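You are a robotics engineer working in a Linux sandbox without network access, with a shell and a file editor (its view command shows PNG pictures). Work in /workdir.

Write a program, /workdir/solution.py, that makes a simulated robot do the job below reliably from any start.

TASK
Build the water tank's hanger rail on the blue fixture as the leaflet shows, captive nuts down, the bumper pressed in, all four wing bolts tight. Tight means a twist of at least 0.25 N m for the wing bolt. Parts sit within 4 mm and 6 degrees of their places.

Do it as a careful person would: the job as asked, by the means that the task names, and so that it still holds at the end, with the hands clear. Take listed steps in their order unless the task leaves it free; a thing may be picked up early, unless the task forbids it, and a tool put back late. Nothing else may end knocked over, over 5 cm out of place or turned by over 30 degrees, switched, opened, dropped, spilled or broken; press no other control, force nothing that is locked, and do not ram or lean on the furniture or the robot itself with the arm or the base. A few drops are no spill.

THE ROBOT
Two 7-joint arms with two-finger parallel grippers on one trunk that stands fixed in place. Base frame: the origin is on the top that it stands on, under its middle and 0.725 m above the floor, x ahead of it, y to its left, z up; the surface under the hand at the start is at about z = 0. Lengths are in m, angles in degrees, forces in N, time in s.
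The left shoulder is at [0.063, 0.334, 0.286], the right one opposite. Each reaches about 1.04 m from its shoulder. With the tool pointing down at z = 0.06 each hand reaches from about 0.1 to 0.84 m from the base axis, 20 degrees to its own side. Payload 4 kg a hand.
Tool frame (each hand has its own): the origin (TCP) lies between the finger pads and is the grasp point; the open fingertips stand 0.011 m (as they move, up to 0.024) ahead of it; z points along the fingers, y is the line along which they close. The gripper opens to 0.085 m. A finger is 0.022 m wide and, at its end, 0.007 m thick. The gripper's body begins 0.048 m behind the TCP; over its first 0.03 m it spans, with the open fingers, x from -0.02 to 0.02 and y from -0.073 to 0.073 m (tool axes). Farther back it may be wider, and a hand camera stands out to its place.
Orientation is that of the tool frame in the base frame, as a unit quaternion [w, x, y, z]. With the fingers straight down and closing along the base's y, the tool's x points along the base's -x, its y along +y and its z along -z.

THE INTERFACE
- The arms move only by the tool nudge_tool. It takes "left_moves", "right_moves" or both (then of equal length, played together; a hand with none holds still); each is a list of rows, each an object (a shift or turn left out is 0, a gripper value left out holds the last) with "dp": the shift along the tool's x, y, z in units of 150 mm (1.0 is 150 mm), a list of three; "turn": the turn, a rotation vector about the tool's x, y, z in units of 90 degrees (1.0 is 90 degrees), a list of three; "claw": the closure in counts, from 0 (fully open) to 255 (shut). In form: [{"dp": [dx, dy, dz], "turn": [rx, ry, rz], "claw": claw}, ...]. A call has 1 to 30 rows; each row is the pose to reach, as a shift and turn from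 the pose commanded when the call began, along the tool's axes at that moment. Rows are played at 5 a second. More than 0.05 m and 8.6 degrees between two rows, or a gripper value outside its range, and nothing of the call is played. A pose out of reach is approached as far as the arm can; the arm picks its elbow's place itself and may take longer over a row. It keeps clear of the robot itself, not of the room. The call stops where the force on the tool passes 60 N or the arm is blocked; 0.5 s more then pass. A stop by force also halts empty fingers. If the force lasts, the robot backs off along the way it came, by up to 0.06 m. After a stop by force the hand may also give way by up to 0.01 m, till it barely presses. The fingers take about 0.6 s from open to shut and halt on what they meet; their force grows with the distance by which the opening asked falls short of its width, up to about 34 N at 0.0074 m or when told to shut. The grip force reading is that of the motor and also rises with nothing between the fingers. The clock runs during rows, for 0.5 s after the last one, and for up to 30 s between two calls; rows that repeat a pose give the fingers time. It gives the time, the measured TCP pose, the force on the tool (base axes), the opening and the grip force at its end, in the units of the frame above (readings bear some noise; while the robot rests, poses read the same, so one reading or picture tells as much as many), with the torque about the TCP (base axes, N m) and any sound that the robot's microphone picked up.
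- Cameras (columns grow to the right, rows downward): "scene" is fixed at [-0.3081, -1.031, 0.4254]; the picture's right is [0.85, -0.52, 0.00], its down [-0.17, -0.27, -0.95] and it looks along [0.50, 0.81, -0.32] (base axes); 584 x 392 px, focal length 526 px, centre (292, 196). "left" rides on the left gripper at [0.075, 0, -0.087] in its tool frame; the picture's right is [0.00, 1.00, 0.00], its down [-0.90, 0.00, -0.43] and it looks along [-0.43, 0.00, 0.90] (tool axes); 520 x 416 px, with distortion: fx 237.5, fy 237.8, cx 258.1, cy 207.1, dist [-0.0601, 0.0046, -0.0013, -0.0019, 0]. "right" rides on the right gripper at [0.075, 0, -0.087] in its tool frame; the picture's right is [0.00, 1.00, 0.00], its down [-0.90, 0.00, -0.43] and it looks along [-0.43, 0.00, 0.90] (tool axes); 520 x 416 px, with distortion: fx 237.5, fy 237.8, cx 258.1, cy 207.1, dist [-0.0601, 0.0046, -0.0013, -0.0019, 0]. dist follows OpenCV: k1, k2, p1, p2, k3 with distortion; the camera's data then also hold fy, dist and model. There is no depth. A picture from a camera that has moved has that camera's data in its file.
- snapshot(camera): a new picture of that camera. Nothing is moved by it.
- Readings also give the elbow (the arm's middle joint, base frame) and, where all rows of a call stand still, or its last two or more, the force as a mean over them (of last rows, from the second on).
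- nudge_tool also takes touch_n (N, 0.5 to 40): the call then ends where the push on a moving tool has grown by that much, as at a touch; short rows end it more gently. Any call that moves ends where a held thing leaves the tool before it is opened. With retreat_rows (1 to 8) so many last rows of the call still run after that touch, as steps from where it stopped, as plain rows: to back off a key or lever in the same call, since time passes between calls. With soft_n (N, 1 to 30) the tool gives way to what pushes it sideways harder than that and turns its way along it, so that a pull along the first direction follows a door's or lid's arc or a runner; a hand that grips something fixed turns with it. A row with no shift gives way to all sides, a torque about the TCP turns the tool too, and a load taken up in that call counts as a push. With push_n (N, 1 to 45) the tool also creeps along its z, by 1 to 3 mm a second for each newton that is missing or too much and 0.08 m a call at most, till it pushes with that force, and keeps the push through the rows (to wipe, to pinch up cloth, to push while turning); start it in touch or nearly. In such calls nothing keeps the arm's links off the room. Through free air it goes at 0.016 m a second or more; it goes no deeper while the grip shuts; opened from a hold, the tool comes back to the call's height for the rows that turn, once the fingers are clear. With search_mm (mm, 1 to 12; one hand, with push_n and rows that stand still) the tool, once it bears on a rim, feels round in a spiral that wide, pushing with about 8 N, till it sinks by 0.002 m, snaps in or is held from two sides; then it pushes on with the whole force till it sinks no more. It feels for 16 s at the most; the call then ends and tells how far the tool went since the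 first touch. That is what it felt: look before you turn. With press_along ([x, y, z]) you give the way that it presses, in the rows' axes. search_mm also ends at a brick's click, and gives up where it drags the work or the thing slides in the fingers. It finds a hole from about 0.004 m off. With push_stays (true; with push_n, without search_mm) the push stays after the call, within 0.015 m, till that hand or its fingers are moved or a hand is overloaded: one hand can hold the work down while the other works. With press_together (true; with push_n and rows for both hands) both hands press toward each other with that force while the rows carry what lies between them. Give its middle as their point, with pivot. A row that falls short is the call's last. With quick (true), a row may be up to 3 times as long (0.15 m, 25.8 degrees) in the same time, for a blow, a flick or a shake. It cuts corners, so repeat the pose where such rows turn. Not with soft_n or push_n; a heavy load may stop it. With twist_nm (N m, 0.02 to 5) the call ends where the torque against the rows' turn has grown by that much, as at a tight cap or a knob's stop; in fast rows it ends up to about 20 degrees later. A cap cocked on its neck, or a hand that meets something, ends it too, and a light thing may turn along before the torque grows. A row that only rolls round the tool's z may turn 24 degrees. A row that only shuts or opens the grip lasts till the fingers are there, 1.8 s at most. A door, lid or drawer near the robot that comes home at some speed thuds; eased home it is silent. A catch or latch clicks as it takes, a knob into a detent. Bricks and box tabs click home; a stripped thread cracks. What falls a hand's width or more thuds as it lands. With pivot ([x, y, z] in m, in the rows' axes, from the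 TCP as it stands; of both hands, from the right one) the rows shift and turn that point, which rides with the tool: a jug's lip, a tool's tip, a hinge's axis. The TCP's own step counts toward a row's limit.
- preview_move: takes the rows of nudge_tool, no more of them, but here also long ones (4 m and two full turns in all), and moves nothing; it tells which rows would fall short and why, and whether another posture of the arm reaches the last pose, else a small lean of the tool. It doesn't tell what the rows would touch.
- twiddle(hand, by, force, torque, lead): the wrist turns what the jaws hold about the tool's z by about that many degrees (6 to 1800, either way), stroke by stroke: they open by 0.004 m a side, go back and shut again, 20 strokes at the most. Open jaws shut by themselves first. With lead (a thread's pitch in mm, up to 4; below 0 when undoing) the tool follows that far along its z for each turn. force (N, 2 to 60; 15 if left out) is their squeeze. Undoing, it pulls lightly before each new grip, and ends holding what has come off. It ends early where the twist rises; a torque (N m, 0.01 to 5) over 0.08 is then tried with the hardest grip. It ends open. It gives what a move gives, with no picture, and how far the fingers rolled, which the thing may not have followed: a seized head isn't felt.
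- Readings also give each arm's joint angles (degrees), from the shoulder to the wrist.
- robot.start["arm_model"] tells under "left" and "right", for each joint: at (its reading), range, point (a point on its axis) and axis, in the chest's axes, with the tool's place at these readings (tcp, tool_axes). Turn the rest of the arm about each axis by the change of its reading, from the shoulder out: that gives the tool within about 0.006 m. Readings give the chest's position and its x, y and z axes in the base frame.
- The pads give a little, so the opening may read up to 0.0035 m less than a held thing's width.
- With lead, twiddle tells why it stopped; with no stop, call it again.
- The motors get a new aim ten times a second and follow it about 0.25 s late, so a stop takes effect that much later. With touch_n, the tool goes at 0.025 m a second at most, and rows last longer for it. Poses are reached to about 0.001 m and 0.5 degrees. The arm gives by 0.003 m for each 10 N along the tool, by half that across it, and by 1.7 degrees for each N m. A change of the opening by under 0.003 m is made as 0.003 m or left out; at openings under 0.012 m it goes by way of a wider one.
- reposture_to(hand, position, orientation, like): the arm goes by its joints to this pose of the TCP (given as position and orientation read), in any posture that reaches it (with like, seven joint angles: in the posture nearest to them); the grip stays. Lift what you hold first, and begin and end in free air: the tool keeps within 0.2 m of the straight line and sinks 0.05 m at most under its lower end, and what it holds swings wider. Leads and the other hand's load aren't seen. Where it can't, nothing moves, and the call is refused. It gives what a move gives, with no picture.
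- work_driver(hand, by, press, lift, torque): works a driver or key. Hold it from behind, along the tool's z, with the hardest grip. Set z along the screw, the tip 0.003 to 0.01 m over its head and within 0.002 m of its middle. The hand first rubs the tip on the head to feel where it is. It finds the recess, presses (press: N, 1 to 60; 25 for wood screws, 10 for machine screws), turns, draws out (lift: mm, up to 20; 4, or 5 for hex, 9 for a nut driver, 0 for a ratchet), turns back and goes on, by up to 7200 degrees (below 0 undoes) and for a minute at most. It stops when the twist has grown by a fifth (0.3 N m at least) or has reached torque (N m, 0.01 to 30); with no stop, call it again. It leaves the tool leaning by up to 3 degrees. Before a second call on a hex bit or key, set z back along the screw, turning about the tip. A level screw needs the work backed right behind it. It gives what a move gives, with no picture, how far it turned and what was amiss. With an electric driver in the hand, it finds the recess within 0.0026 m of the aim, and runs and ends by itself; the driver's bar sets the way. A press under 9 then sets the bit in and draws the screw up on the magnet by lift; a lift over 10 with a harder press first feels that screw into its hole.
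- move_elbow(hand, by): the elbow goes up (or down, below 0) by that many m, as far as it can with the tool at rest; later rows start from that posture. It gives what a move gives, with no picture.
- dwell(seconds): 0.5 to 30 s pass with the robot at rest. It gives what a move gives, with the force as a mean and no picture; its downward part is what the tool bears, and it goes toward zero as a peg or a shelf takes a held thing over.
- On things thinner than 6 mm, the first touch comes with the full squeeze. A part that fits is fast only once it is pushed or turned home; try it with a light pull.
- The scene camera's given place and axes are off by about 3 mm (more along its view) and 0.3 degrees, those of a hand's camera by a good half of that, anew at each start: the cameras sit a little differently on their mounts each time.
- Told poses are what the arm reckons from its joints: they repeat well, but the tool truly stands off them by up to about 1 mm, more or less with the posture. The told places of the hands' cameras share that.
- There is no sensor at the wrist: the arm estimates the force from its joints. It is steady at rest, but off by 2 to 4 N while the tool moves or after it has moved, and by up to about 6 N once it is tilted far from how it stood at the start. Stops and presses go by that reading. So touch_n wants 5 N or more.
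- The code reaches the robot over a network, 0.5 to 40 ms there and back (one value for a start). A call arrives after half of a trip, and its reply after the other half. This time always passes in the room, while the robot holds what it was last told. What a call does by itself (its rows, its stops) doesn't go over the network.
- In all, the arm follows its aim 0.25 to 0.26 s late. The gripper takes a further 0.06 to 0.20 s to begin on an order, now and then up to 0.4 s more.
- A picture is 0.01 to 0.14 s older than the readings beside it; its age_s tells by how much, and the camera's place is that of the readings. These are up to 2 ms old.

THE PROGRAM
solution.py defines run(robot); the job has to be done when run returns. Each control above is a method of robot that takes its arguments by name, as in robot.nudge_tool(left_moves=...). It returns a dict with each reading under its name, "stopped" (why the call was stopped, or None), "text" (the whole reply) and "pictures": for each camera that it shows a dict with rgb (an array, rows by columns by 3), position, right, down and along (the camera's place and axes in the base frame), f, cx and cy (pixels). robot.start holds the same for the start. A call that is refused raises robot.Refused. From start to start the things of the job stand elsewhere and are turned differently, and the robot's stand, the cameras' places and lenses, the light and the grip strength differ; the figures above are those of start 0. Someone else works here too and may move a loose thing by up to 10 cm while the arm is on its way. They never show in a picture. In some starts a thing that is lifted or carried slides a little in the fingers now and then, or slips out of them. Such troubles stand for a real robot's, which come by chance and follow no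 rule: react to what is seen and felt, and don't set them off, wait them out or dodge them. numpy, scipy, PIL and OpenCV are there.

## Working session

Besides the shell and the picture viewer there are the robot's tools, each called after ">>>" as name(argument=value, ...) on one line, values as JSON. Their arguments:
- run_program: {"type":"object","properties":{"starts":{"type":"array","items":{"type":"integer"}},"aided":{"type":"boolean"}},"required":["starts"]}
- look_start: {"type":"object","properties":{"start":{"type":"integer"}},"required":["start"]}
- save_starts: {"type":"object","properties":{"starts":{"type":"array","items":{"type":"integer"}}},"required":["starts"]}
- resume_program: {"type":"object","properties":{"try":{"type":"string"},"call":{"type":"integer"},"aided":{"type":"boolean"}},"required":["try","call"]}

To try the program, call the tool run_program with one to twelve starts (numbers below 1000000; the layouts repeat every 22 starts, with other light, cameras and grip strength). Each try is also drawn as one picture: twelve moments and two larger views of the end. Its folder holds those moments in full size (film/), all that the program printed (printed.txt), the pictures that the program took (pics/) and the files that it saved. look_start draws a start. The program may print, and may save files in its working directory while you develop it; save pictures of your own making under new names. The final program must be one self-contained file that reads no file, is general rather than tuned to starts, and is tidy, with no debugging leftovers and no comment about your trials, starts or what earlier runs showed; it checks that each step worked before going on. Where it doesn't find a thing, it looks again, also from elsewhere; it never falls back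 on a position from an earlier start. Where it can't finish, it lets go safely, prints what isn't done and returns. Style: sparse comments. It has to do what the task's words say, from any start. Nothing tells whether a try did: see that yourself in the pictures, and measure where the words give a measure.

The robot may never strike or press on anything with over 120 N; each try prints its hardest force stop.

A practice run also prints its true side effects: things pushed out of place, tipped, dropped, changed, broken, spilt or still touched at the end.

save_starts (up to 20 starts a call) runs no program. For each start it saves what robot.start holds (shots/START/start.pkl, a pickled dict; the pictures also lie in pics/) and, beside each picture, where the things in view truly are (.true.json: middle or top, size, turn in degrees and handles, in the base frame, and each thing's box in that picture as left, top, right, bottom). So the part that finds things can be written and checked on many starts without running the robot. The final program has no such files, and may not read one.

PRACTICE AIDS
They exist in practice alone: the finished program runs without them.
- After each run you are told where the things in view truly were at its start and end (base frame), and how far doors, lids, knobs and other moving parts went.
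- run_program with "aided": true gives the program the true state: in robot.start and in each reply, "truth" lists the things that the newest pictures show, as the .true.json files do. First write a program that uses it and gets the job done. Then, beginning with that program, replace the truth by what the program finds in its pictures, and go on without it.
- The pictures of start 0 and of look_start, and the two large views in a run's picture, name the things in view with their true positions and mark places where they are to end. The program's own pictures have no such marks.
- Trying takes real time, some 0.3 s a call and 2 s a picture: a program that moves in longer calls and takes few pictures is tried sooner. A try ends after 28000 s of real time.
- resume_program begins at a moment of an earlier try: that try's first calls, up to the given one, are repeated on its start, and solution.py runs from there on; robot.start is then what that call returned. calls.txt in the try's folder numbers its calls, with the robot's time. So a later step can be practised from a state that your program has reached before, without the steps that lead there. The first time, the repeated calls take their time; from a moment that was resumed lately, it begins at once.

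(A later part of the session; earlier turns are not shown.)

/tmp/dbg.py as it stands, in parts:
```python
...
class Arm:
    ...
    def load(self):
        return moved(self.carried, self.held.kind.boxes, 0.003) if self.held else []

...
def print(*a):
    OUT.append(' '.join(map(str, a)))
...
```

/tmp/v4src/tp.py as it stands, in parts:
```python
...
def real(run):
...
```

>>> run_program(starts=[224,225,226,227,228,229,230,231,232,233,234,235])

```text
start 224: the program ran to its end; ended at 1969 s after 961 calls; force stops 0; side effects: none; picture: runs/072_start224/film.png
truly, at the start (base frame, m): welded anchor plate middle [0.143, 0.584, 0.021], turned -99.0 degrees; welded anchor plate middle [0.129, 0.495, 0.021], turned -99.0 degrees; welded anchor plate middle [0.222, 0.572, 0.021], turned -99.0 degrees; welded anchor plate middle [0.208, 0.483, 0.021], turned -99.0 degrees; channel rail middle [0.307, 0.249, 0.009], turned -86.0 degrees; rubber pad middle [0.319, 0.528, 0.004], turned -76.0 degrees; strap bracket middle [0.331, -0.067, 0.017], turned -73.0 degrees; rubber pad middle [0.416, 0.525, 0.004], turned -116.0 degrees; strap bracket middle [0.421, -0.109, 0.017], turned -82.0 degrees; flanged bush middle [0.175, -0.054, 0.03], turned -101.0 degrees; flanged bush middle [0.165, -0.107, 0.03], turned -101.0 degrees; flanged bush middle [0.155, -0.16, 0.03], turned -101.0 degrees; flanged bush middle [0.145, -0.213, 0.03], turned -101.0 degrees; wing bolt middle [0.236, -0.066, 0.036], turned -101.0 degrees; wing bolt middle [0.226, -0.119, 0.036], turned -101.0 degrees; wing bolt middle [0.216, -0.172, 0.036], turned -101.0 degrees
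truly, at the end (base frame, m): channel rail middle [0.21, 0.215, 0.04], turned -90.0 degrees; strap bracket middle [0.21, 0.124, 0.074], turned -90.0 degrees; rubber pad middle [0.209, 0.124, 0.053], turned -90.0 degrees; strap bracket middle [0.211, 0.304, 0.074], turned -90.0 degrees; flanged bush middle [0.21, 0.079, 0.06], turned -117.0 degrees; flanged bush middle [0.209, 0.17, 0.06], turned -127.0 degrees; wing bolt middle [0.21, 0.26, 0.064], turned -113.0 degrees; wing bolt middle [0.209, 0.08, 0.064], turned -87.0 degrees; wing bolt middle [0.209, 0.169, 0.064], turned 175.0 degrees; rubber bumper middle [0.21, 0.215, 0.054], turned -87.0 degrees; parts board middle [0.176, 0.533, 0.012], turned -99.0 degrees; parts board middle [0.335, -0.189, 0.008], turned -102.0 degrees; carton of hose clips middle [0.565, -0.205, 0.055], turned -85.0 degrees
The hanger rail is built; its wing bolts took 0.56, 0.56, 0.82, 0.60 N m.

start 225: the program ran to its end; ended at 813 s after 307 calls; force stops 0; side effects: none; picture: runs/072_start225/film.png
truly, at the start (base frame, m): welded anchor plate middle [0.14, 0.171, 0.021], turned -85.0 degrees; welded anchor plate middle [0.147, 0.081, 0.021], turned -85.0 degrees; welded anchor plate middle [0.219, 0.177, 0.021], turned -85.0 degrees; welded anchor plate middle [0.226, 0.087, 0.021], turned -85.0 degrees; channel rail middle [0.314, -0.168, 0.009], turned -85.0 degrees; rubber pad middle [0.328, 0.1, 0.004], turned -92.0 degrees; strap bracket middle [0.338, -0.482, 0.017], turned -92.0 degrees; rubber pad middle [0.44, 0.152, 0.004], turned -88.0 degrees; strap bracket middle [0.417, -0.499, 0.017], turned -109.0 degrees; flanged bush middle [0.139, -0.437, 0.03], turned -78.0 degrees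; flanged bush middle [0.15, -0.49, 0.03], turned -78.0 degrees; flanged bush middle [0.161, -0.543, 0.03], turned -78.0 degrees; flanged bush middle [0.172, -0.596, 0.03], turned -78.0 degrees; wing bolt middle [0.2, -0.425, 0.036], turned -78.0 degrees; wing bolt middle [0.211, -0.478, 0.036], turned -78.0 degrees; wing bolt middle [0.222, -0.531, 0.036], turned -78.0 degrees
truly, at the end (base frame, m): welded anchor plate middle [0.21, -0.14, 0.037], turned -90.0 degrees; welded anchor plate middle [0.21, -0.049, 0.037], turned -90.0 degrees; welded anchor plate middle [0.21, -0.23, 0.037], turned -90.0 degrees; channel rail middle [0.21, -0.185, 0.04], turned -90.0 degrees; rubber pad middle [0.256, -0.053, 0.014], turned -85.0 degrees; strap bracket middle [0.338, -0.482, 0.017], turned -92.0 degrees; rubber pad middle [0.21, -0.095, 0.053], turned -90.0 degrees; strap bracket middle [0.417, -0.499, 0.017], turned -109.0 degrees; flanged bush middle [0.139, -0.437, 0.03], turned -78.0 degrees; flanged bush middle [0.15, -0.49, 0.03], turned -78.0 degrees; flanged bush middle [0.161, -0.543, 0.03], turned -78.0 degrees; flanged bush middle [0.172, -0.596, 0.03], turned -78.0 degrees; wing bolt middle [0.2, -0.425, 0.036], turned -78.0 degrees; wing bolt middle [0.211, -0.478, 0.036], turned -78.0 degrees; wing bolt middle [0.222, -0.531, 0.036], turned -78.0 degrees; wing bolt middle [0.233, -0.583, 0.036], turned -78.0 degrees
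Stopped: there is no way to handle a pad

start 226: the program ran to its end; ended at 2161 s after 1005 calls; force stops 0; side effects: none; picture: runs/072_start226/film.png
truly, at the start (base frame, m): welded anchor plate middle [0.102, 0.577, 0.021], turned -62.0 degrees; welded anchor plate middle [0.144, 0.498, 0.021], turned -62.0 degrees; welded anchor plate middle [0.173, 0.615, 0.021], turned -62.0 degrees; welded anchor plate middle [0.215, 0.535, 0.021], turned -62.0 degrees; channel rail middle [0.314, 0.252, 0.009], turned -95.0 degrees; rubber pad middle [0.328, 0.542, 0.004], turned -85.0 degrees; strap bracket middle [0.312, -0.045, 0.017], turned -104.0 degrees; rubber pad middle [0.397, 0.537, 0.004], turned -93.0 degrees; strap bracket middle [0.435, -0.096, 0.017], turned -77.0 degrees; flanged bush middle [0.173, -0.023, 0.03], turned -108.0 degrees; flanged bush middle [0.156, -0.074, 0.03], turned -108.0 degrees; flanged bush middle [0.14, -0.125, 0.03], turned -108.0 degrees; flanged bush middle [0.123, -0.177, 0.03], turned -108.0 degrees; wing bolt middle [0.232, -0.042, 0.036], turned -108.0 degrees; wing bolt middle [0.215, -0.093, 0.036], turned -108.0 degrees; wing bolt middle [0.199, -0.144, 0.036], turned -108.0 degrees
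truly, at the end (base frame, m): channel rail middle [0.21, 0.215, 0.04], turned -90.0 degrees; rubber pad middle [0.21, 0.304, 0.053], turned 90.0 degrees; strap bracket middle [0.21, 0.125, 0.074], turned -91.0 degrees; rubber pad middle [0.209, 0.125, 0.053], turned -91.0 degrees; strap bracket middle [0.21, 0.305, 0.074], turned -90.0 degrees; flanged bush middle [0.209, 0.26, 0.06], turned -69.0 degrees; flanged bush middle [0.209, 0.349, 0.06], turned -168.0 degrees; flanged bush middle [0.21, 0.17, 0.06], turned -54.0 degrees; flanged bush middle [0.209, 0.08, 0.06], turned -132.0 degrees; wing bolt middle [0.21, 0.26, 0.064], turned -114.0 degrees; wing bolt middle [0.21, 0.17, 0.064], turned -78.0 degrees; wing bolt middle [0.209, 0.349, 0.064], turned 123.0 degrees; wing bolt middle [0.209, 0.08, 0.064], turned -148.0 degrees; rubber bumper middle [0.21, 0.215, 0.054], turned 10.0 degrees; parts board middle [0.159, 0.556, 0.012], turned -62.0 degrees; parts board middle [0.349, -0.187, 0.008], turned -80.0 degrees
The hanger rail is built; its wing bolts took 0.81, 0.62, 0.71, 0.58 N m.

start 227: the program ran to its end; ended at 3117 s after 1034 calls; force stops 0; side effects: none; picture: runs/072_start227/film.png
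truly, at the start (base frame, m): welded anchor plate middle [0.076, 0.577, 0.021], turned -90.0 degrees; welded anchor plate middle [0.076, 0.487, 0.021], turned -90.0 degrees; channel rail middle [0.359, 0.235, 0.009], turned -89.0 degrees; rubber pad middle [0.347, 0.557, 0.004], turned -92.0 degrees; strap bracket middle [0.307, -0.054, 0.017], turned -77.0 degrees; rubber pad middle [0.43, 0.454, 0.004], turned -92.0 degrees; strap bracket middle [0.403, -0.095, 0.017], turned -101.0 degrees; flanged bush middle [0.141, -0.041, 0.03], turned -101.0 degrees; flanged bush middle [0.13, -0.094, 0.03], turned -101.0 degrees; flanged bush middle [0.119, -0.147, 0.03], turned -101.0 degrees; flanged bush middle [0.109, -0.2, 0.03], turned -101.0 degrees; wing bolt middle [0.201, -0.053, 0.036], turned -101.0 degrees; wing bolt middle [0.191, -0.106, 0.036], turned -101.0 degrees; wing bolt middle [0.18, -0.159, 0.036], turned -101.0 degrees; wing bolt middle [0.17, -0.212, 0.036], turned -101.0 degrees; rubber bumper middle [0.283, -0.247, 0.021], turned -62.0 degrees
truly, at the end (base frame, m): channel rail middle [0.209, 0.215, 0.04], turned -90.0 degrees; rubber pad middle [0.207, 0.124, 0.067], turned 82.0 degrees; strap bracket middle [0.21, 0.141, 0.089], turned -95.0 degrees; rubber pad middle [0.21, 0.305, 0.053], turned -91.0 degrees; strap bracket middle [0.21, 0.305, 0.074], turned 89.0 degrees; flanged bush middle [0.209, 0.26, 0.061], turned -79.0 degrees; flanged bush middle [0.21, 0.35, 0.061], turned 131.0 degrees; flanged bush middle [0.447, 0.137, 0.011], turned -116.0 degrees; flanged bush middle [0.108, 0.227, 0.011], turned -94.0 degrees; wing bolt middle [0.201, -0.053, 0.036], turned -101.0 degrees; wing bolt middle [0.209, 0.349, 0.073],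 turned 75.0 degrees; wing bolt middle [0.18, -0.159, 0.036], turned -101.0 degrees; wing bolt middle [0.169, -0.212, 0.036], turned -101.0 degrees; rubber bumper middle [0.209, 0.215, 0.054], turned -62.0 degrees; parts board middle [0.116, 0.532, 0.012], turned -90.0 degrees; parts board middle [0.283, -0.247, 0.008], turned -62.0 degrees
Stopped: a pad was not found again

start 228: the program ran to its end; ended at 2068 s after 1027 calls; force stops 0; side effects: none; picture: runs/072_start228/film.png
truly, at the start (base frame, m): welded anchor plate middle [0.165, 0.221, 0.021], turned -90.0 degrees; welded anchor plate middle [0.166, 0.131, 0.021], turned -90.0 degrees; welded anchor plate middle [0.245, 0.221, 0.021], turned -90.0 degrees; welded anchor plate middle [0.246, 0.131, 0.021], turned -90.0 degrees; channel rail middle [0.335, -0.22, 0.009], turned -80.0 degrees; rubber pad middle [0.336, 0.046, 0.004], turned -101.0 degrees; strap bracket middle [0.262, -0.54, 0.017], turned -97.0 degrees; rubber pad middle [0.432, 0.073, 0.004], turned -83.0 degrees; strap bracket middle [0.379, -0.503, 0.017], turned -94.0 degrees; flanged bush middle [0.123, -0.445, 0.03], turned -112.0 degrees; flanged bush middle [0.103, -0.495, 0.03], turned -112.0 degrees; flanged bush middle [0.083, -0.545, 0.03], turned -112.0 degrees; flanged bush middle [0.063, -0.595, 0.03], turned -112.0 degrees; wing bolt middle [0.181, -0.468, 0.036], turned -112.0 degrees; wing bolt middle [0.161, -0.518, 0.036], turned -112.0 degrees; wing bolt middle [0.14, -0.568, 0.036], turned -112.0 degrees
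truly, at the end (base frame, m): channel rail middle [0.21, -0.184, 0.04], turned -90.0 degrees; rubber pad middle [0.209, -0.275, 0.053], turned -90.0 degrees; strap bracket middle [0.21, -0.095, 0.074], turned 90.0 degrees; rubber pad middle [0.21, -0.095, 0.053], turned -90.0 degrees; strap bracket middle [0.209, -0.274, 0.074], turned -90.0 degrees; flanged bush middle [0.21, -0.32, 0.06], turned -108.0 degrees; flanged bush middle [0.209, -0.23, 0.06], turned -22.0 degrees; flanged bush middle [0.209, -0.139, 0.06], turned -52.0 degrees; wing bolt middle [0.209, -0.32, 0.064], turned -21.0 degrees; wing bolt middle [0.21, -0.23, 0.064], turned 4.0 degrees; wing bolt middle [0.21, -0.14, 0.064], turned -53.0 degrees; wing bolt middle [0.21, -0.05, 0.064], turned 136.0 degrees; rubber bumper middle [0.21, -0.184, 0.054], turned -88.0 degrees; parts board middle [0.12, -0.531, 0.015], turned -112.0 degrees; carton of tank straps middle [0.565, 0.225, 0.05], turned -92.0 degrees; parts board middle [0.206, 0.176, 0.012], turned -90.0 degrees
The hanger rail is built; its wing bolts took 0.61, 0.56, 0.81, 0.55 N m.

start 229: the program ran to its end; ended at 777 s after 382 calls; force stops 0; side effects: none; picture: runs/072_start229/film.png
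truly, at the start (base frame, m): welded anchor plate middle [0.074, 0.611, 0.021], turned -123.0 degrees; welded anchor plate middle [0.025, 0.536, 0.021], turned -123.0 degrees; welded anchor plate middle [0.092, 0.492, 0.021], turned -123.0 degrees; channel rail middle [0.305, 0.191, 0.009], turned -88.0 degrees; rubber pad middle [0.295, 0.571, 0.004], turned -70.0 degrees; strap bracket middle [0.309, -0.099, 0.017], turned -70.0 degrees; rubber pad middle [0.416, 0.517, 0.004], turned -111.0 degrees; strap bracket middle [0.416, -0.109, 0.017], turned -79.0 degrees; flanged bush middle [0.121, -0.061, 0.03], turned -80.0 degrees; flanged bush middle [0.131, -0.114, 0.03], turned -80.0 degrees; flanged bush middle [0.141, -0.167, 0.03], turned -80.0 degrees; flanged bush middle [0.15, -0.22, 0.03], turned -80.0 degrees; wing bolt middle [0.182, -0.05, 0.036], turned -80.0 degrees; wing bolt middle [0.192, -0.103, 0.036], turned -80.0 degrees; wing bolt middle [0.202, -0.156, 0.036], turned -80.0 degrees; wing bolt middle [0.211, -0.209, 0.036], turned -80.0 degrees
truly, at the end (base frame, m): welded anchor plate middle [0.208, 0.08, 0.046], turned 90.0 degrees; welded anchor plate middle [0.209, 0.17, 0.037], turned 90.0 degrees; channel rail middle [0.21, 0.214, 0.045], turned -90.0 degrees; rubber pad middle [0.21, 0.125, 0.06], turned -88.0 degrees; strap bracket middle [0.09, 0.123, 0.016], turned -84.0 degrees; rubber pad middle [0.21, 0.305, 0.055], turned -90.0 degrees; strap bracket middle [0.21, 0.306, 0.076], turned -90.0 degrees; flanged bush middle [0.121, -0.061, 0.03], turned -80.0 degrees; flanged bush middle [0.131, -0.114, 0.03], turned -80.0 degrees; flanged bush middle [0.141, -0.167, 0.03], turned -80.0 degrees; flanged bush middle [0.15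, -0.22, 0.03], turned -80.0 degrees; wing bolt middle [0.182, -0.05, 0.036], turned -80.0 degrees; wing bolt middle [0.192, -0.103, 0.036], turned -80.0 degrees; wing bolt middle [0.202, -0.156, 0.036], turned -80.0 degrees; wing bolt middle [0.211, -0.209, 0.036], turned -80.0 degrees; rubber bumper middle [0.21, 0.215, 0.059], turned -97.0 degrees
Stopped: too many tries with a bracket

start 230: the program ran to its end; ended at 1815 s after 919 calls; force stops 0; side effects: none; picture: runs/072_start230/film.png
truly, at the start (base frame, m): welded anchor plate middle [0.172, 0.234, 0.021], turned -112.0 degrees; welded anchor plate middle [0.139, 0.15, 0.021], turned -112.0 degrees; welded anchor plate middle [0.247, 0.204, 0.021], turned -112.0 degrees; welded anchor plate middle [0.214, 0.12, 0.021], turned -112.0 degrees; channel rail middle [0.341, -0.182, 0.009], turned -82.0 degrees; rubber pad middle [0.331, 0.154, 0.004], turned -94.0 degrees; strap bracket middle [0.268, -0.543, 0.017], turned -91.0 degrees; rubber pad middle [0.413, 0.148, 0.004], turned -79.0 degrees; strap bracket middle [0.37, -0.442, 0.017], turned -71.0 degrees; flanged bush middle [0.083, -0.415, 0.03], turned -105.0 degrees; flanged bush middle [0.068, -0.467, 0.03], turned -105.0 degrees; flanged bush middle [0.054, -0.519, 0.03], turned -105.0 degrees; flanged bush middle [0.04, -0.571, 0.03], turned -105.0 degrees; wing bolt middle [0.142, -0.431, 0.036], turned -105.0 degrees; wing bolt middle [0.128, -0.483, 0.036], turned -105.0 degrees; wing bolt middle [0.114, -0.535, 0.036], turned -105.0 degrees
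truly, at the end (base frame, m): channel rail middle [0.21, -0.185, 0.04], turned -90.0 degrees; rubber pad middle [0.209, -0.276, 0.053], turned -91.0 degrees; strap bracket middle [0.21, -0.275, 0.074], turned -91.0 degrees; rubber pad middle [0.211, -0.095, 0.053], turned -90.0 degrees; strap bracket middle [0.211, -0.095, 0.074], turned 90.0 degrees; flanged bush middle [0.21, -0.32, 0.06], turned -131.0 degrees; flanged bush middle [0.21, -0.23, 0.06], turned -41.0 degrees; flanged bush middle [0.211, -0.14, 0.06], turned -76.0 degrees; wing bolt middle [0.21, -0.32, 0.064], turned -58.0 degrees; wing bolt middle [0.21, -0.23, 0.064], turned -55.0 degrees; wing bolt middle [0.21, -0.05, 0.064], turned -66.0 degrees; wing bolt middle [0.211, -0.14, 0.064], turned -41.0 degrees; rubber bumper middle [0.21, -0.185, 0.054], turned -19.0 degrees; parts board middle [0.09, -0.501, 0.015], turned -105.0 degrees; parts board middle [0.291, -0.672, 0.008], turned -64.0 degrees; carton of tank straps middle [0.565, 0.225, 0.05], turned -92.0 degrees
The hanger rail is built; its wing bolts took 0.65, 0.58, 0.91, 0.66 N m.

start 231: the program ran to its end; ended at 2783 s after 1025 calls; force stops 0; side effects: none; picture: runs/072_start231/film.png
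truly, at the start (base frame, m): welded anchor plate middle [0.136, 0.169, 0.021], turned -67.0 degrees; welded anchor plate middle [0.171, 0.086, 0.021], turned -67.0 degrees; welded anchor plate middle [0.209, 0.2, 0.021], turned -67.0 degrees; welded anchor plate middle [0.245, 0.118, 0.021], turned -67.0 degrees; channel rail middle [0.345, -0.151, 0.009], turned -91.0 degrees; rubber pad middle [0.347, 0.122, 0.004], turned -87.0 degrees; strap bracket middle [0.341, -0.441, 0.017], turned -92.0 degrees; rubber pad middle [0.441, 0.151, 0.004], turned -88.0 degrees; strap bracket middle [0.411, -0.501, 0.017], turned -94.0 degrees; flanged bush middle [0.164, -0.455, 0.03], turned -128.0 degrees; flanged bush middle [0.131, -0.497, 0.03], turned -128.0 degrees; flanged bush middle [0.097, -0.54, 0.03], turned -128.0 degrees; flanged bush middle [0.064, -0.582, 0.03], turned -128.0 degrees; wing bolt middle [0.213, -0.493, 0.036], turned -128.0 degrees; wing bolt middle [0.18, -0.535, 0.036], turned -128.0 degrees; wing bolt middle [0.146, -0.578, 0.036], turned -128.0 degrees
truly, at the end (base frame, m): channel rail middle [0.209, -0.185, 0.04], turned -90.0 degrees; rubber pad middle [0.21, -0.095, 0.053], turned -91.0 degrees; strap bracket middle [0.21, -0.274, 0.074], turned -90.0 degrees; rubber pad middle [0.21, -0.275, 0.053], turned -90.0 degrees; strap bracket middle [0.216, -0.094, 0.085], turned -91.0 degrees; flanged bush middle [0.164, -0.455, 0.03], turned -128.0 degrees; flanged bush middle [0.131, -0.497, 0.03], turned -128.0 degrees; flanged bush middle [0.097, -0.54, 0.03], turned -128.0 degrees; flanged bush middle [0.064, -0.582, 0.03], turned -128.0 degrees; wing bolt middle [0.213, -0.493, 0.036], turned -128.0 degrees; wing bolt middle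 [0.18, -0.535, 0.036], turned -128.0 degrees; wing bolt middle [0.146, -0.578, 0.036], turned -128.0 degrees; wing bolt middle [0.113, -0.62, 0.036], turned -128.0 degrees; rubber bumper middle [0.209, -0.185, 0.054], turned -91.0 degrees; parts board middle [0.138, -0.537, 0.015], turned -128.0 degrees; carton of tank straps middle [0.567, 0.225, 0.05], turned -91.0 degrees
Stopped: too many tries with a pad

start 232: the program ran to its end; ended at 1812 s after 918 calls; force stops 0; side effects: none; picture: runs/072_start232/film.png
truly, at the start (base frame, m): welded anchor plate middle [0.059, 0.57, 0.021], turned -57.0 degrees; welded anchor plate middle [0.175, 0.537, 0.021], turned -57.0 degrees; channel rail middle [0.345, 0.247, 0.009], turned -98.0 degrees; rubber pad middle [0.275, 0.579, 0.004], turned -107.0 degrees; strap bracket middle [0.342, -0.105, 0.017], turned -86.0 degrees; rubber pad middle [0.397, 0.568, 0.004], turned -110.0 degrees; strap bracket middle [0.407, -0.103, 0.017], turned -90.0 degrees; flanged bush middle [0.21, -0.061, 0.03], turned -101.0 degrees; flanged bush middle [0.201, -0.114, 0.03], turned -101.0 degrees; flanged bush middle [0.191, -0.167, 0.03], turned -101.0 degrees; flanged bush middle [0.181, -0.22, 0.03], turned -101.0 degrees; wing bolt middle [0.271, -0.072, 0.036], turned -101.0 degrees; wing bolt middle [0.261, -0.125, 0.036], turned -101.0 degrees; wing bolt middle [0.252, -0.178, 0.036], turned -101.0 degrees; wing bolt middle [0.242, -0.232, 0.036], turned -101.0 degrees; rubber bumper middle [0.393, -0.237, 0.021], turned -90.0 degrees
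truly, at the end (base frame, m): channel rail middle [0.21, 0.216, 0.04], turned -90.0 degrees; rubber pad middle [0.211, 0.304, 0.053], turned 90.0 degrees; strap bracket middle [0.211, 0.304, 0.074], turned 89.0 degrees; rubber pad middle [0.21, 0.124, 0.053], turned 90.0 degrees; strap bracket middle [0.21, 0.124, 0.074], turned -90.0 degrees; flanged bush middle [0.21, 0.26, 0.06], turned -78.0 degrees; flanged bush middle [0.211, 0.35, 0.06], turned -147.0 degrees; flanged bush middle [0.209, 0.08, 0.06], turned -105.0 degrees; flanged bush middle [0.21, 0.169, 0.06], turned -139.0 degrees; wing bolt middle [0.21, 0.26, 0.064], turned -111.0 degrees; wing bolt middle [0.21, 0.17, 0.064], turned -112.0 degrees; wing bolt middle [0.21, 0.35, 0.064], turned 119.0 degrees; wing bolt middle [0.209, 0.08, 0.064], turned -60.0 degrees; rubber bumper middle [0.21, 0.216, 0.054], turned 14.0 degrees; parts board middle [0.117, 0.553, 0.012], turned -57.0 degrees; carton of hose clips middle [0.565, -0.205, 0.055], turned -85.0 degrees
The hanger rail is built; its wing bolts took 0.61, 0.60, 0.56, 0.52 N m.

start 233: the program ran to its end; ended at 2022 s after 991 calls; force stops 0; side effects: none; picture: runs/072_start233/film.png
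truly, at the start (base frame, m): welded anchor plate middle [0.147, 0.175, 0.021], turned -96.0 degrees; welded anchor plate middle [0.138, 0.086, 0.021], turned -96.0 degrees; welded anchor plate middle [0.227, 0.167, 0.021], turned -96.0 degrees; channel rail middle [0.344, -0.199, 0.009], turned -89.0 degrees; rubber pad middle [0.304, 0.145, 0.004], turned -90.0 degrees; strap bracket middle [0.25, -0.505, 0.017], turned -103.0 degrees; rubber pad middle [0.394, 0.094, 0.004], turned -107.0 degrees; strap bracket middle [0.368, -0.453, 0.017], turned -88.0 degrees; flanged bush middle [0.039, -0.46, 0.03], turned -66.0 degrees; flanged bush middle [0.061, -0.51, 0.03], turned -66.0 degrees; flanged bush middle [0.083, -0.559, 0.03], turned -66.0 degrees; flanged bush middle [0.105, -0.608, 0.03], turned -66.0 degrees; wing bolt middle [0.095, -0.435, 0.036], turned -66.0 degrees; wing bolt middle [0.117, -0.484, 0.036], turned -66.0 degrees; wing bolt middle [0.14, -0.534, 0.036], turned -66.0 degrees; wing bolt middle [0.162, -0.583, 0.036], turned -66.0 degrees
truly, at the end (base frame, m): channel rail middle [0.21, -0.184, 0.04], turned -90.0 degrees; rubber pad middle [0.211, -0.095, 0.053], turned -90.0 degrees; strap bracket middle [0.21, -0.274, 0.074], turned -90.0 degrees; rubber pad middle [0.21, -0.274, 0.053], turned -90.0 degrees; strap bracket middle [0.211, -0.094, 0.074], turned -90.0 degrees; flanged bush middle [0.21, -0.319, 0.06], turned -14.0 degrees; flanged bush middle [0.21, -0.229, 0.06], turned -7.0 degrees; flanged bush middle [0.21, -0.139, 0.06], turned -13.0 degrees; wing bolt middle [0.21, -0.32, 0.064], turned -32.0 degrees; wing bolt middle [0.211, -0.23, 0.064], turned -38.0 degrees; wing bolt middle [0.211, -0.139, 0.064],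 turned -38.0 degrees; wing bolt middle [0.211, -0.05, 0.064], turned -32.0 degrees; rubber bumper middle [0.21, -0.184, 0.054], turned 86.0 degrees; parts board middle [0.099, -0.522, 0.015], turned -66.0 degrees; carton of tank straps middle [0.565, 0.225, 0.05], turned -92.0 degrees; parts board middle [0.182, 0.126, 0.012], turned -96.0 degrees
The hanger rail is built; its wing bolts took 0.92, 0.88, 0.70, 0.59 N m.

start 234: the program ran to its end; ended at 1760 s after 890 calls; force stops 0; side effects: none; picture: runs/072_start234/film.png
truly, at the start (base frame, m): welded anchor plate middle [0.093, 0.611, 0.021], turned -91.0 degrees; welded anchor plate middle [0.092, 0.521, 0.021], turned -91.0 degrees; channel rail middle [0.357, 0.207, 0.009], turned -87.0 degrees; rubber pad middle [0.286, 0.561, 0.004], turned -66.0 degrees; strap bracket middle [0.286, -0.05, 0.017], turned -77.0 degrees; rubber pad middle [0.432, 0.518, 0.004], turned -76.0 degrees; strap bracket middle [0.405, -0.111, 0.017], turned -96.0 degrees; flanged bush middle [0.144, -0.031, 0.03], turned -94.0 degrees; flanged bush middle [0.14, -0.085, 0.03], turned -94.0 degrees; flanged bush middle [0.136, -0.139, 0.03], turned -94.0 degrees; flanged bush middle [0.132, -0.193, 0.03], turned -94.0 degrees; wing bolt middle [0.206, -0.036, 0.036], turned -94.0 degrees; wing bolt middle [0.202, -0.09, 0.036], turned -94.0 degrees; wing bolt middle [0.198, -0.144, 0.036], turned -94.0 degrees; wing bolt middle [0.194, -0.197, 0.036], turned -94.0 degrees; rubber bumper middle [0.35, -0.229, 0.021], turned -52.0 degrees
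truly, at the end (base frame, m): channel rail middle [0.21, 0.215, 0.04], turned -90.0 degrees; rubber pad middle [0.209, 0.125, 0.053], turned 90.0 degrees; strap bracket middle [0.209, 0.125, 0.074], turned -91.0 degrees; rubber pad middle [0.21, 0.304, 0.053], turned 90.0 degrees; strap bracket middle [0.209, 0.304, 0.074], turned 90.0 degrees; flanged bush middle [0.21, 0.259, 0.06], turned -80.0 degrees; flanged bush middle [0.21, 0.35, 0.06], turned -167.0 degrees; flanged bush middle [0.209, 0.08, 0.06], turned -82.0 degrees; flanged bush middle [0.21, 0.17, 0.06], turned -132.0 degrees; wing bolt middle [0.21, 0.26, 0.064], turned -155.0 degrees; wing bolt middle [0.21, 0.17, 0.064], turned -134.0 degrees; wing bolt middle [0.21, 0.35, 0.064], turned 131.0 degrees; wing bolt middle [0.21, 0.08, 0.064], turned -60.0 degrees; rubber bumper middle [0.21, 0.215, 0.054], turned 52.0 degrees; parts board middle [0.132, 0.566, 0.012], turned -91.0 degrees; parts board middle [0.35, -0.229, 0.008], turned -52.0 degrees
The hanger rail is built; its wing bolts took 0.58, 0.90, 0.60, 0.64 N m.

start 235: the program ran to its end; ended at 1949 s after 981 calls; force stops 0; side effects: none; picture: runs/072_start235/film.png
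truly, at the start (base frame, m): welded anchor plate middle [0.062, 0.203, 0.021], turned -92.0 degrees; welded anchor plate middle [0.142, 0.2, 0.021], turned -92.0 degrees; welded anchor plate middle [0.139, 0.11, 0.021], turned -92.0 degrees; channel rail middle [0.335, -0.217, 0.009], turned -93.0 degrees; rubber pad middle [0.277, 0.149, 0.004], turned -102.0 degrees; strap bracket middle [0.245, -0.498, 0.017], turned -85.0 degrees; rubber pad middle [0.372, 0.189, 0.004], turned -72.0 degrees; strap bracket middle [0.322, -0.49, 0.017], turned -97.0 degrees; flanged bush middle [0.05, -0.453, 0.03], turned -68.0 degrees; flanged bush middle [0.07, -0.503, 0.03], turned -68.0 degrees; flanged bush middle [0.091, -0.553, 0.03], turned -68.0 degrees; flanged bush middle [0.111, -0.603, 0.03], turned -68.0 degrees; wing bolt middle [0.107, -0.43, 0.036], turned -68.0 degrees; wing bolt middle [0.128, -0.48, 0.036], turned -68.0 degrees; wing bolt middle [0.148, -0.53, 0.036], turned -68.0 degrees; wing bolt middle [0.168, -0.58, 0.036], turned -68.0 degrees
truly, at the end (base frame, m): channel rail middle [0.21, -0.186, 0.04], turned -90.0 degrees; rubber pad middle [0.21, -0.094, 0.053], turned -91.0 degrees; strap bracket middle [0.21, -0.275, 0.074], turned -91.0 degrees; rubber pad middle [0.209, -0.274, 0.053], turned 89.0 degrees; strap bracket middle [0.21, -0.094, 0.074], turned -90.0 degrees; flanged bush middle [0.209, -0.32, 0.06], turned -16.0 degrees; flanged bush middle [0.21, -0.23, 0.06], turned 5.0 degrees; flanged bush middle [0.21, -0.14, 0.06], turned -47.0 degrees; wing bolt middle [0.21, -0.32, 0.064], turned -67.0 degrees; wing bolt middle [0.211, -0.23, 0.064], turned -41.0 degrees; wing bolt middle [0.21, -0.139, 0.064], turned -36.0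 degrees; wing bolt middle [0.211, -0.051, 0.064], turned -96.0 degrees; rubber bumper middle [0.21, -0.186, 0.054], turned -47.0 degrees; parts board middle [0.201, -0.676, 0.008], turned -107.0 degrees; parts board middle [0.108, -0.517, 0.015], turned -68.0 degrees; carton of tank straps middle [0.565, 0.225, 0.05], turned -92.0 degrees
The hanger rail is built; its wing bolts took 0.72, 0.56, 0.61, 0.53 N m.
```

>>> resume_program(try="071_start221", call=1064, aided=true)

```text
start 221: the program ran to its end; ended at 3965 s after 1014 calls; force stops 0; side effects: none; picture: runs/073_start221/film.png
truly, at the start (base frame, m): welded anchor plate middle [0.229, 0.598, 0.021], turned -116.0 degrees; welded anchor plate middle [0.189, 0.518, 0.021], turned -116.0 degrees; channel rail middle [0.355, 0.246, 0.009], turned -88.0 degrees; rubber pad middle [0.321, 0.529, 0.004], turned -102.0 degrees; strap bracket middle [0.328, -0.036, 0.017], turned -97.0 degrees; rubber pad middle [0.42, 0.565, 0.004], turned -85.0 degrees; strap bracket middle [0.427, -0.111, 0.017], turned -108.0 degrees; flanged bush middle [0.178, -0.042, 0.03], turned -108.0 degrees; flanged bush middle [0.161, -0.094, 0.03], turned -108.0 degrees; flanged bush middle [0.144, -0.145, 0.03], turned -108.0 degrees; flanged bush middle [0.127, -0.196, 0.03], turned -108.0 degrees; wing bolt middle [0.236, -0.062, 0.036], turned -108.0 degrees; wing bolt middle [0.22, -0.113, 0.036], turned -108.0 degrees; wing bolt middle [0.203, -0.164, 0.036], turned -108.0 degrees; wing bolt middle [0.186, -0.216, 0.036], turned -108.0 degrees; rubber bumper middle [0.341, -0.184, 0.021], turned -124.0 degrees
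truly, at the end (base frame, m): channel rail middle [0.21, 0.215, 0.046], turned -90.0 degrees; rubber pad middle [0.211, 0.125, 0.063], turned 90.0 degrees; strap bracket middle [0.211, 0.126, 0.083], turned -90.0 degrees; rubber pad middle [0.21, 0.305, 0.056], turned 90.0 degrees; strap bracket middle [0.211, 0.306, 0.077], turned 90.0 degrees; wing bolt middle [0.211, 0.26, 0.069], turned -148.0 degrees; wing bolt middle [0.21, 0.082, 0.075], turned -178.0 degrees; wing bolt middle [0.211, 0.35, 0.065], turned 106.0 degrees; wing bolt middle [0.21, 0.171, 0.072], turned 150.0 degrees; rubber bumper middle [0.211, 0.216, 0.06], turned -37.0 degrees; parts board middle [0.173, 0.576, 0.012], turned -116.0 degrees; parts board middle [0.341, -0.184, 0.008], turned -124.0 degrees; carton of hose clips middle [0.565, -0.205, 0.055], turned -85.0 degrees
Stopped: too many tries with a wing bolt
```

```bash
cd /workdir; for s in 225 229; do echo "=== $s"; grep -E "^\*|^Try|^Stop" runs/072_start$s/out.txt | grep -v checkpoint | cut -c1-170 | tail -75; done
```

```text
=== 225
* [c122 p25] refit plate (210.1 -319.4 41.8|90.2 t5.0) d(0.4 0.4 0.8|4.9 0.7 0.3) met 0.87 n0 
* [c137 p28] refit plate (209.5 -320.4 41.0|90.0 t1.2) d(-0.2 -0.6 -0.0|0.3 1.2 0.2) met 0.91 n0 
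* [c147 p31] refit plate (209.3 -320.2 40.9|90.1 t0.3) d(-0.4 -0.3 -0.1|0.3 0.1 0.2) met 0.81 n0 
* [c147 p31] refit plate (209.8 -50.1 41.0|89.8 t0.4) d(-0.5 -0.3 0.0|0.3 0.3 -0.1) met 0.83 n0 
* [c147 p31] refit plate (210.0 -229.8 40.8|90.1 t1.2) d(0.1 -0.0 -0.2|-0.8 -0.9 0.3) met 0.85 n0 
* [c147 p31] refit plate (209.9 -140.7 40.7|89.4 t0.6) d(-0.2 -0.8 -0.3|-0.4 -0.5 -0.5) met 0.84 n0 
* [c147 p31] plan rail left lean 0 grip 50 from (313.1 -167.5 15.0|94.9 t0.0) to (210.0 -184.8 46.0|89.9 t0.0) cost 0.4
* [c152 p32] refit rail (314.0 -167.1 15.0|94.9 t0.0) d(0.9 0.4 0.0|0.0 0.0 0.0) met 0.89 n0 
* [c160 p33] refit rail (210.2 -185.3 91.8|90.0 t0.8) d(0.4 -0.6 0.7|-0.7 0.0 0.0) met 0.80 n0 
* [c160 p33] refit rail (210.2 -185.3 92.2|90.0 t0.7) d(0.4 -0.6 1.1|-0.6 0.0 -0.0) met 0.76 n0 
* [c162 p33] short 0.0015
* [c165 p34] refit rail (210.1 -185.1 47.4|90.0 t0.5) d(0.2 -0.2 1.4|-0.5 -0.0 0.1) met 0.97 n0 
* [c165 p34] plan bumper right lean -12 grip 24 from (304.5 -624.8 16.0|0.0 t0.0) to (210.0 -184.8 49.0|149.9 t0.0) cost 1.4
* [c171 p35] refit bumper (305.1 -626.8 16.0|0.0 t0.0) d(0.6 -2.0 0.0|0.0 0.0 0.0) met 1.00 n0 
* [c179 p36] refit bumper (209.5 -184.7 94.0|149.7 t0.1) d(-0.5 0.3 0.4|-0.1 0.1 -0.0) met 1.00 n0 
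* [c179 p36] refit bumper (209.7 -184.4 94.3|149.7 t0.2) d(-0.3 0.5 0.8|-0.1 0.1 -0.0) met 1.00 n0 
* [c179 p36] refit rail (209.4 -185.2 46.0|90.1 t0.0) d(-0.6 -0.4 0.0|0.0 0.0 0.2) met 0.90 n0 
* [c181 p36] short 0.0013
* [c185 p37] refit bumper (209.7 -184.9 48.8|149.9 t0.4) d(-0.2 -0.1 -0.2|0.2 -0.4 -0.0) met 1.00 n0 
* [c185 p37] plan pad left lean 0 grip 40 from (328.6 100.6 0.0|87.8 t0.0) to (210.1 -94.8 49.0|89.9 t0.0) cost 0.6
* [c192 p38] refit pad (327.7 100.8 0.0|87.8 t0.0) d(-0.9 0.2 0.0|0.0 0.0 -0.0) met 1.00 n0 
* [c198 p38] SLIPPED pad (220.0 -85.1 162.8|-90.2 t179.8)
* [c199 p38] TROUBLE a pad slipped from the fingers
Trying again: a pad slipped from the fingers
* [c211 p41] light 3.1255832 3.0289207
* [c211 p41] light 2.0090678 1.863469
* [c211 p41] light 2.0949905 2.0263662
* [c211 p41] light 1.2797827 2.0414464
* [c211 p41] light 4.271437 4.0703335
* [c211 p41] light 2.8865461 3.1571326
* [c211 p41] light 1.8703351 1.944201
* [c211 p41] light 2.5306528 3.284006
* [c211 p41] light 2.6257143 1.9912958
* [c211 p41] light 3.059524 3.128128
* [c211 p41] light 4.9145193 5.2806425
* [c211 p41] suspect pad (257.2 -53.1 17.1|94.7 t156.3) met 0.96 views 3 
* [c221 p44] light 0.60499406 1.2441599
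* [c221 p44] found pad (256.9 -53.2 17.1|94.7 t157.1) met 0.98 views 3 
* [c223 p44] draw pad (439.8 150.6 0.0|92.4 t0.0) left (467.0 151.8 25.5|-177.6 t158.0) [-0.035 -0.001  0.   ]
* [c229 p45] refit pad (441.7 151.5 0.0|92.3 t0.0) d(1.9 0.9 0.0|0.0 0.0 -0.2) met 0.90 n0 
* [c234 p46] refit pad (409.2 150.8 0.0|92.1 t0.0) d(0.6 0.6 0.0|0.0 0.0 -0.1) met 0.99 n0 
* [c238 p46] plan pad left lean 0 grip 40 from (409.2 150.8 0.0|92.1 t0.0) to (210.1 -94.8 49.0|89.9 t0.0) cost 0.7
* [c242 p47] refit pad (408.8 151.0 0.0|92.1 t0.0) d(-0.4 0.2 0.0|0.0 0.0 -0.1) met 1.00 n0 
* [c250 p48] refit pad (210.6 -94.4 93.9|90.1 t0.2) d(0.6 0.4 -0.1|0.4 0.0 0.0) met 0.98 n0 
* [c250 p48] refit pad (210.6 -94.4 94.2|90.1 t0.1) d(0.6 0.3 0.2|0.3 0.0 0.0) met 0.96 n0 
* [c252 p48] short 0.0016
* [c255 p49] refit pad (210.4 -95.2 49.6|90.1 t0.1) d(0.3 -0.3 0.6|-0.0 -0.1 0.2) met 0.97 n0 
* [c268 p52] light 1.7694128 1.2434483
* [c268 p52] light 0.83560276 1.4105682
* [c268 p52] light 1.3926508 1.280615
* [c268 p52] light 4.1517744 3.74263
* [c268 p52] light 3.4887338 3.1623788
* [c268 p52] light 3.708509 3.6038008
* [c268 p52] light 2.465344 1.910271
* [c268 p52] light 1.5905776 1.6636631
* [c268 p52] light 3.7251658 3.9662046
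* [c268 p52] light 0.84072876 1.4068029
* [c268 p52] suspect pad (257.2 -53.0 17.0|94.7 t155.5) met 0.97 views 3 
* [c278 p55] light 0.5355122 1.1482253
* [c278 p55] found pad (257.3 -53.1 17.7|94.7 t156.2) met 0.97 views 3 
* [c291 p58] light 1.66308 1.1427085
* [c291 p58] light 0.8719599 1.4406142
* [c291 p58] light 1.3462309 1.2062182
* [c291 p58] light 3.6237836 3.055213
* [c291 p58] light 3.8009343 3.777485
* [c291 p58] light 3.3859458 3.7766194
* [c291 p58] light 3.3422527 3.050339
* [c291 p58] light 1.4615388 1.6299757
* [c291 p58] light 4.3363724 4.4669256
* [c291 p58] light 0.84286225 1.4383926
* [c291 p58] suspect pad (257.4 -53.0 16.7|94.7 t155.9) met 0.98 views 3 
* [c301 p61] light 0.4104201 1.1299005
* [c301 p61] found pad (257.3 -53.2 17.5|94.7 t156.0) met 0.97 views 3 
* [c303 p61] EXC Traceback (most recent call last):
Stopped: there is no way to handle a pad
=== 229
* [c190 p38] light 3.760507 3.0264952
* [c190 p38] light 4.9516106 3.6751266
* [c190 p38] light 1.7452533 1.4577119
* [c190 p38] light 4.3445573 4.2659993
* [c190 p38] light 5.464015 5.245601
* [c190 p38] light 3.0699315 4.0695596
* [c190 p38] light 2.5491621 2.4024003
* [c190 p38] light 2.4689927 2.4805784
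* [c190 p38] light 3.4921203 3.5060718
* [c190 p38] suspect pad (337.6 617.4 0.0|105.2 t0.0) met 0.99 views 3 
* [c200 p41] light 2.0902436 1.4358116
* [c200 p41] found pad (337.4 617.3 0.0|105.2 t0.0) met 0.99 views 3 
* [c200 p41] plan pad left lean -12 grip 40 from (337.4 617.3 0.0|105.2 t0.0) to (210.4 124.3 49.0|90.1 t0.0) cost 1.3
* [c205 p42] refit pad (337.3 617.7 0.0|105.2 t0.0) d(-0.1 0.4 0.0|0.0 0.0 0.0) met 0.99 n0 
* [c213 p43] refit pad (209.9 124.4 94.1|90.0 t0.1) d(-0.4 0.1 0.2|0.1 0.0 -0.0) met 0.97 n0 
* [c213 p43] refit pad (209.9 124.3 94.2|90.0 t0.2) d(-0.4 0.0 0.3|0.1 0.0 -0.0) met 0.97 n0 
* [c215 p43] short 0.0018
* [c218 p44] refit pad (210.1 123.8 49.3|90.1 t0.2) d(-0.3 -0.5 0.3|-0.1 -0.1 -0.1) met 1.00 n0 
* [c218 p44] plan pad left lean -22 grip 40 from (416.2 516.0 0.0|68.8 t0.0) to (350.0 364.3 0.0|90.0 t0.0) cost 2.6
* [c225 p45] refit pad (416.0 516.6 0.0|68.8 t0.0) d(-0.2 0.6 0.0|0.0 0.0 -0.1) met 0.99 n0 
* [c233 p46] refit pad (349.3 364.6 44.7|90.0 t0.0) d(-0.4 0.0 -0.1|0.2 0.0 -0.0) met 0.98 n0 
* [c233 p46] refit pad (349.3 364.6 44.7|90.0 t0.0) d(-0.4 0.1 -0.1|0.2 0.0 -0.0) met 0.98 n0 
* [c235 p46] short 0.0001
* [c238 p47] refit pad (350.0 364.0 0.5|89.9 t0.3) d(-0.0 -0.4 0.5|-0.3 -0.2 -0.1) met 1.00 n0 
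* [c238 p47] plan pad right lean 12 grip 40 from (350.0 364.3 0.0|90.0 t0.0) to (210.0 304.3 49.0|90.1 t0.0) cost 1.2
* [c245 p48] refit pad (350.9 364.9 0.0|90.1 t0.0) d(0.9 0.6 0.0|0.0 0.0 0.1) met 0.97 n0 
* [c253 p49] refit pad (210.6 303.9 94.0|90.2 t0.8) d(0.1 -0.3 -0.5|-0.9 -0.0 0.0) met 0.97 n0 
* [c253 p49] refit pad (210.5 303.9 92.5|90.2 t0.4) d(0.1 -0.3 -2.0|-0.5 -0.0 0.0) met 0.95 n0 
* [c255 p49] short 0.0016
* [c258 p50] refit pad (210.4 304.3 47.9|90.2 t0.1) d(0.4 -0.0 -1.1|0.0 -0.1 0.0) met 0.98 n0 
* [c271 p53] refit pad (209.5 303.3 50.1|90.1 t0.2) d(-0.5 -1.0 1.1|-0.1 -0.2 0.0) met 0.94 n0 
* [c271 p53] refit pad (210.5 123.7 50.9|90.1 t0.6) d(0.1 -0.6 1.9|-0.2 -0.6 -0.0) met 0.87 n0 
* [c271 p53] plan bracket right lean 0 grip 4 from (417.2 -109.7 0.0|100.9 t0.0) to (210.0 304.3 57.0|90.1 t0.0) cost 1.1
* [c276 p54] refit bracket (416.8 -109.2 0.0|101.0 t0.0) d(-0.4 0.5 0.0|0.0 0.0 0.0) met 0.96 n0 
* [c285 p55] refit bracket (211.6 304.4 100.8|90.5 t0.6) d(1.5 -0.1 -0.7|0.0 -0.7 -0.0) met 0.57 n0 
* [c285 p55] refit bracket (209.0 304.3 94.7|90.5 t0.6) d(-1.1 -0.2 -6.8|-0.0 0.4 0.0) met 0.98 n0 
* [c285 p55] SLID bracket 0.0069 0.4412
* [c285 p55] refit pad (210.5 303.9 49.0|90.2 t0.0) d(0.5 -0.4 0.0|0.0 0.0 0.1) met 0.88 n0 
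* [c287 p55] short 0.0015
* [c290 p56] refit bracket (210.7 304.7 55.6|90.1 t1.2) d(0.7 0.4 -1.4|-0.1 -1.2 -0.0) met 0.97 n0 
* [c290 p56] plan bracket right lean 0 grip 4 from (309.8 -100.2 0.0|109.7 t0.0) to (210.4 124.3 57.0|90.1 t0.0) cost 0.8
* [c294 p57] refit bracket (309.6 -99.0 0.0|109.7 t0.0) d(-0.3 1.2 0.0|0.0 0.0 -0.0) met 0.96 n0 
* [c302 p58] refit bracket (209.8 124.3 99.8|90.2 t0.5) d(-0.7 -0.1 -1.8|-0.0 0.4 0.0) met 0.98 n0 
* [c302 p58] refit bracket (209.6 124.3 99.4|90.2 t0.5) d(-0.9 -0.1 -2.2|-0.0 0.4 0.0) met 0.98 n0 
* [c302 p58] refit pad (211.2 124.4 49.0|90.1 t0.0) d(0.8 0.1 0.0|0.0 0.0 0.0) met 0.92 n0 
* [c304 p58] short 0.0012
* [c307 p59] refit bracket (209.5 124.6 55.6|90.2 t1.5) d(-0.9 0.3 -1.4|-0.1 -1.5 0.1) met 0.95 n0 
* [c307 p59] square right 0 0.0250
* [c311 p60] refit bracket (211.4 304.3 57.0|90.0 t0.0) d(1.4 0.0 0.0|0.0 0.0 -0.1) met 0.88 n0 
* [c316 p60] square right 0 0.0250
* [c321 p61] refit bracket (210.0 124.1 57.0|91.6 t0.0) d(-0.4 -0.2 0.0|0.0 0.0 1.5) met 0.61 n0 
* [c326 p61] TROUBLE the fingers missed a pad
Trying again: the fingers missed a pad
* [c326 p61] square right 0 0.0250
* [c331 p62] refit bracket (210.1 125.2 57.0|91.7 t0.0) d(-0.3 0.9 0.0|0.0 0.0 1.6) met 0.61 n0 
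* [c336 p62] TROUBLE the fingers missed a pad
Trying again: the fingers missed a pad
* [c336 p62] square right 0 0.0250
* [c341 p63] refit bracket (210.3 124.0 57.0|91.8 t0.0) d(-0.1 -0.3 0.0|0.0 0.0 1.7) met 0.60 n0 
* [c346 p63] TROUBLE the fingers missed a pad
Trying again: the fingers missed a pad
* [c346 p63] square right 0 0.0250
* [c351 p64] refit bracket (210.4 124.0 57.0|91.8 t0.0) d(-0.0 -0.3 0.0|0.0 0.0 1.6) met 0.62 n0 
* [c356 p64] TROUBLE the fingers missed a pad
Trying again: the fingers missed a pad
* [c356 p64] square right 0 0.0250
* [c361 p65] refit bracket (210.3 125.1 57.0|91.7 t0.0) d(-0.1 0.8 0.0|0.0 0.0 1.5) met 0.62 n0 
* [c366 p65] TROUBLE the fingers missed a pad
Trying again: the fingers missed a pad
* [c366 p65] square right 0 0.0250
* [c371 p66] refit bracket (210.5 124.0 57.0|91.9 t0.0) d(0.1 -0.3 0.0|0.0 0.0 1.8) met 0.61 n0 
* [c376 p66] TROUBLE the fingers missed a pad
Trying again: the fingers missed a pad
* [c376 p66] EXC Traceback (most recent call last):
Stopped: too many tries with a bracket
```

```bash
cd /workdir; for s in 224 225 226 227 228 229 230 231 232 233 234 235; do echo "=== $s"; grep -E "TROUBLE|SLIPPED|SLID|proud" runs/072_start$s/out.txt | cut -c1-130 | head -24; done; python3 - <<'E'
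import pickle,glob
for f in sorted(glob.glob('runs/07[23]*/real.pkl')):
    R=pickle.load(open(f,'rb')); print(f, len(R), round(sum(r[3] for r in R)/60,1))
E
```

```text
=== 224
* [c323 p60] TROUBLE a bush does not lie right
* [c954 p121] proud -0.0008
=== 225
* [c198 p38] SLIPPED pad (220.0 -85.1 162.8|-90.2 t179.8)
* [c199 p38] TROUBLE a pad slipped from the fingers
=== 226
* [c114 p23] SLIPPED plate (173.6 613.9 88.3|-61.8 t179.9)
* [c115 p23] TROUBLE a plate slipped from the fingers
* [c219 p42] SLIPPED pad (358.5 379.1 145.3|38.9 t142.9)
* [c220 p42] TROUBLE a pad slipped from the fingers
* [c288 p53] SLIPPED pad (213.2 304.7 159.7|-61.7 t142.9)
* [c289 p53] TROUBLE a pad slipped from the fingers
* [c997 p128] proud -0.0003
=== 227
* [c73 p17] SLIPPED plate (156.8 492.1 87.2|90.0 t150.0)
* [c74 p17] TROUBLE a plate slipped from the fingers
=== 228
* [c236 p44] TROUBLE the fingers missed a bracket
* [c406 p76] TROUBLE a bush does not lie right
* [c538 p103] SLIPPED wing bolt (181.3 -461.8 128.2|-112.0 t158.1)
* [c539 p103] TROUBLE a wing bolt slipped from the fingers
* [c1021 p138] proud -0.0005
=== 229
* [c179 p35] TROUBLE a pad is not where it should be
* [c285 p55] SLID bracket 0.0069 0.4412
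* [c326 p61] TROUBLE the fingers missed a pad
* [c336 p62] TROUBLE the fingers missed a pad
* [c346 p63] TROUBLE the fingers missed a pad
* [c356 p64] TROUBLE the fingers missed a pad
* [c366 p65] TROUBLE the fingers missed a pad
* [c376 p66] TROUBLE the fingers missed a pad
=== 230
* [c198 p38] TROUBLE a pad is not where it should be
* [c913 p116] proud -0.0009
=== 231
* [c188 p37] SLIPPED bumper (328.0 -659.8 151.5|-135.1 t168.1)
* [c189 p37] TROUBLE a bumper slipped from the fingers
* [c219 p44] TROUBLE the fingers missed a bumper
* [c250 p51] TROUBLE the fingers missed a bumper
* [c281 p58] TROUBLE the fingers missed a bumper
* [c335 p71] TROUBLE the fingers missed a bumper
* [c434 p90] proud -0.0015
* [c476 p96] TROUBLE a pad has shifted
* [c487 p97] SLIPPED pad (386.2 -102.0 162.9|-88.0 t168.6)
* [c488 p97] TROUBLE a pad slipped from the fingers
* [c521 p104] SLIPPED pad (368.2 -134.1 146.1|-84.9 t168.3)
* [c522 p104] TROUBLE a pad slipped from the fingers
* [c573 p112] SLIPPED pad (327.5 -178.9 325.1|22.5 t146.3)
* [c574 p112] TROUBLE a pad slipped from the fingers
* [c648 p124] SLIPPED pad (349.6 -181.8 54.9|89.8 t158.2)
* [c649 p124] TROUBLE a pad slipped from the fingers
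* [c704 p132] TROUBLE the fingers missed a pad
=== 232
* [c192 p37] proud -0.0005
* [c911 p109] proud -0.0005
=== 233
* [c383 p70] TROUBLE a wing bolt is not where it should be
* [c430 p80] TROUBLE a wing bolt does not lie right
* [c985 p132] proud -0.0006
=== 234
* [c883 p108] proud -0.0004
=== 235
* [c80 p17] SLIPPED plate (141.8 194.3 90.4|-91.3 t158.1)
* [c81 p17] TROUBLE a plate slipped from the fingers
* [c204 p39] SLIPPED rail (335.4 -214.2 72.1|87.4 t168.0)
* [c205 p39] TROUBLE a rail slipped from the fingers
* [c975 p126] proud -0.0008
runs/072_start224/real.pkl 961 36.5
runs/072_start225/real.pkl 307 8.9
runs/072_start226/real.pkl 1004 36.8
runs/072_start227/real.pkl 1032 31.0
runs/072_start228/real.pkl 1027 35.5
runs/072_start229/real.pkl 382 10.6
runs/072_start230/real.pkl 919 33.7
runs/072_start231/real.pkl 1020 29.8
runs/072_start232/real.pkl 918 33.6
runs/072_start233/real.pkl 991 35.4
runs/072_start234/real.pkl 890 31.3
runs/072_start235/real.pkl 981 34.5
runs/073_start221/real.pkl 1014 58.4
```

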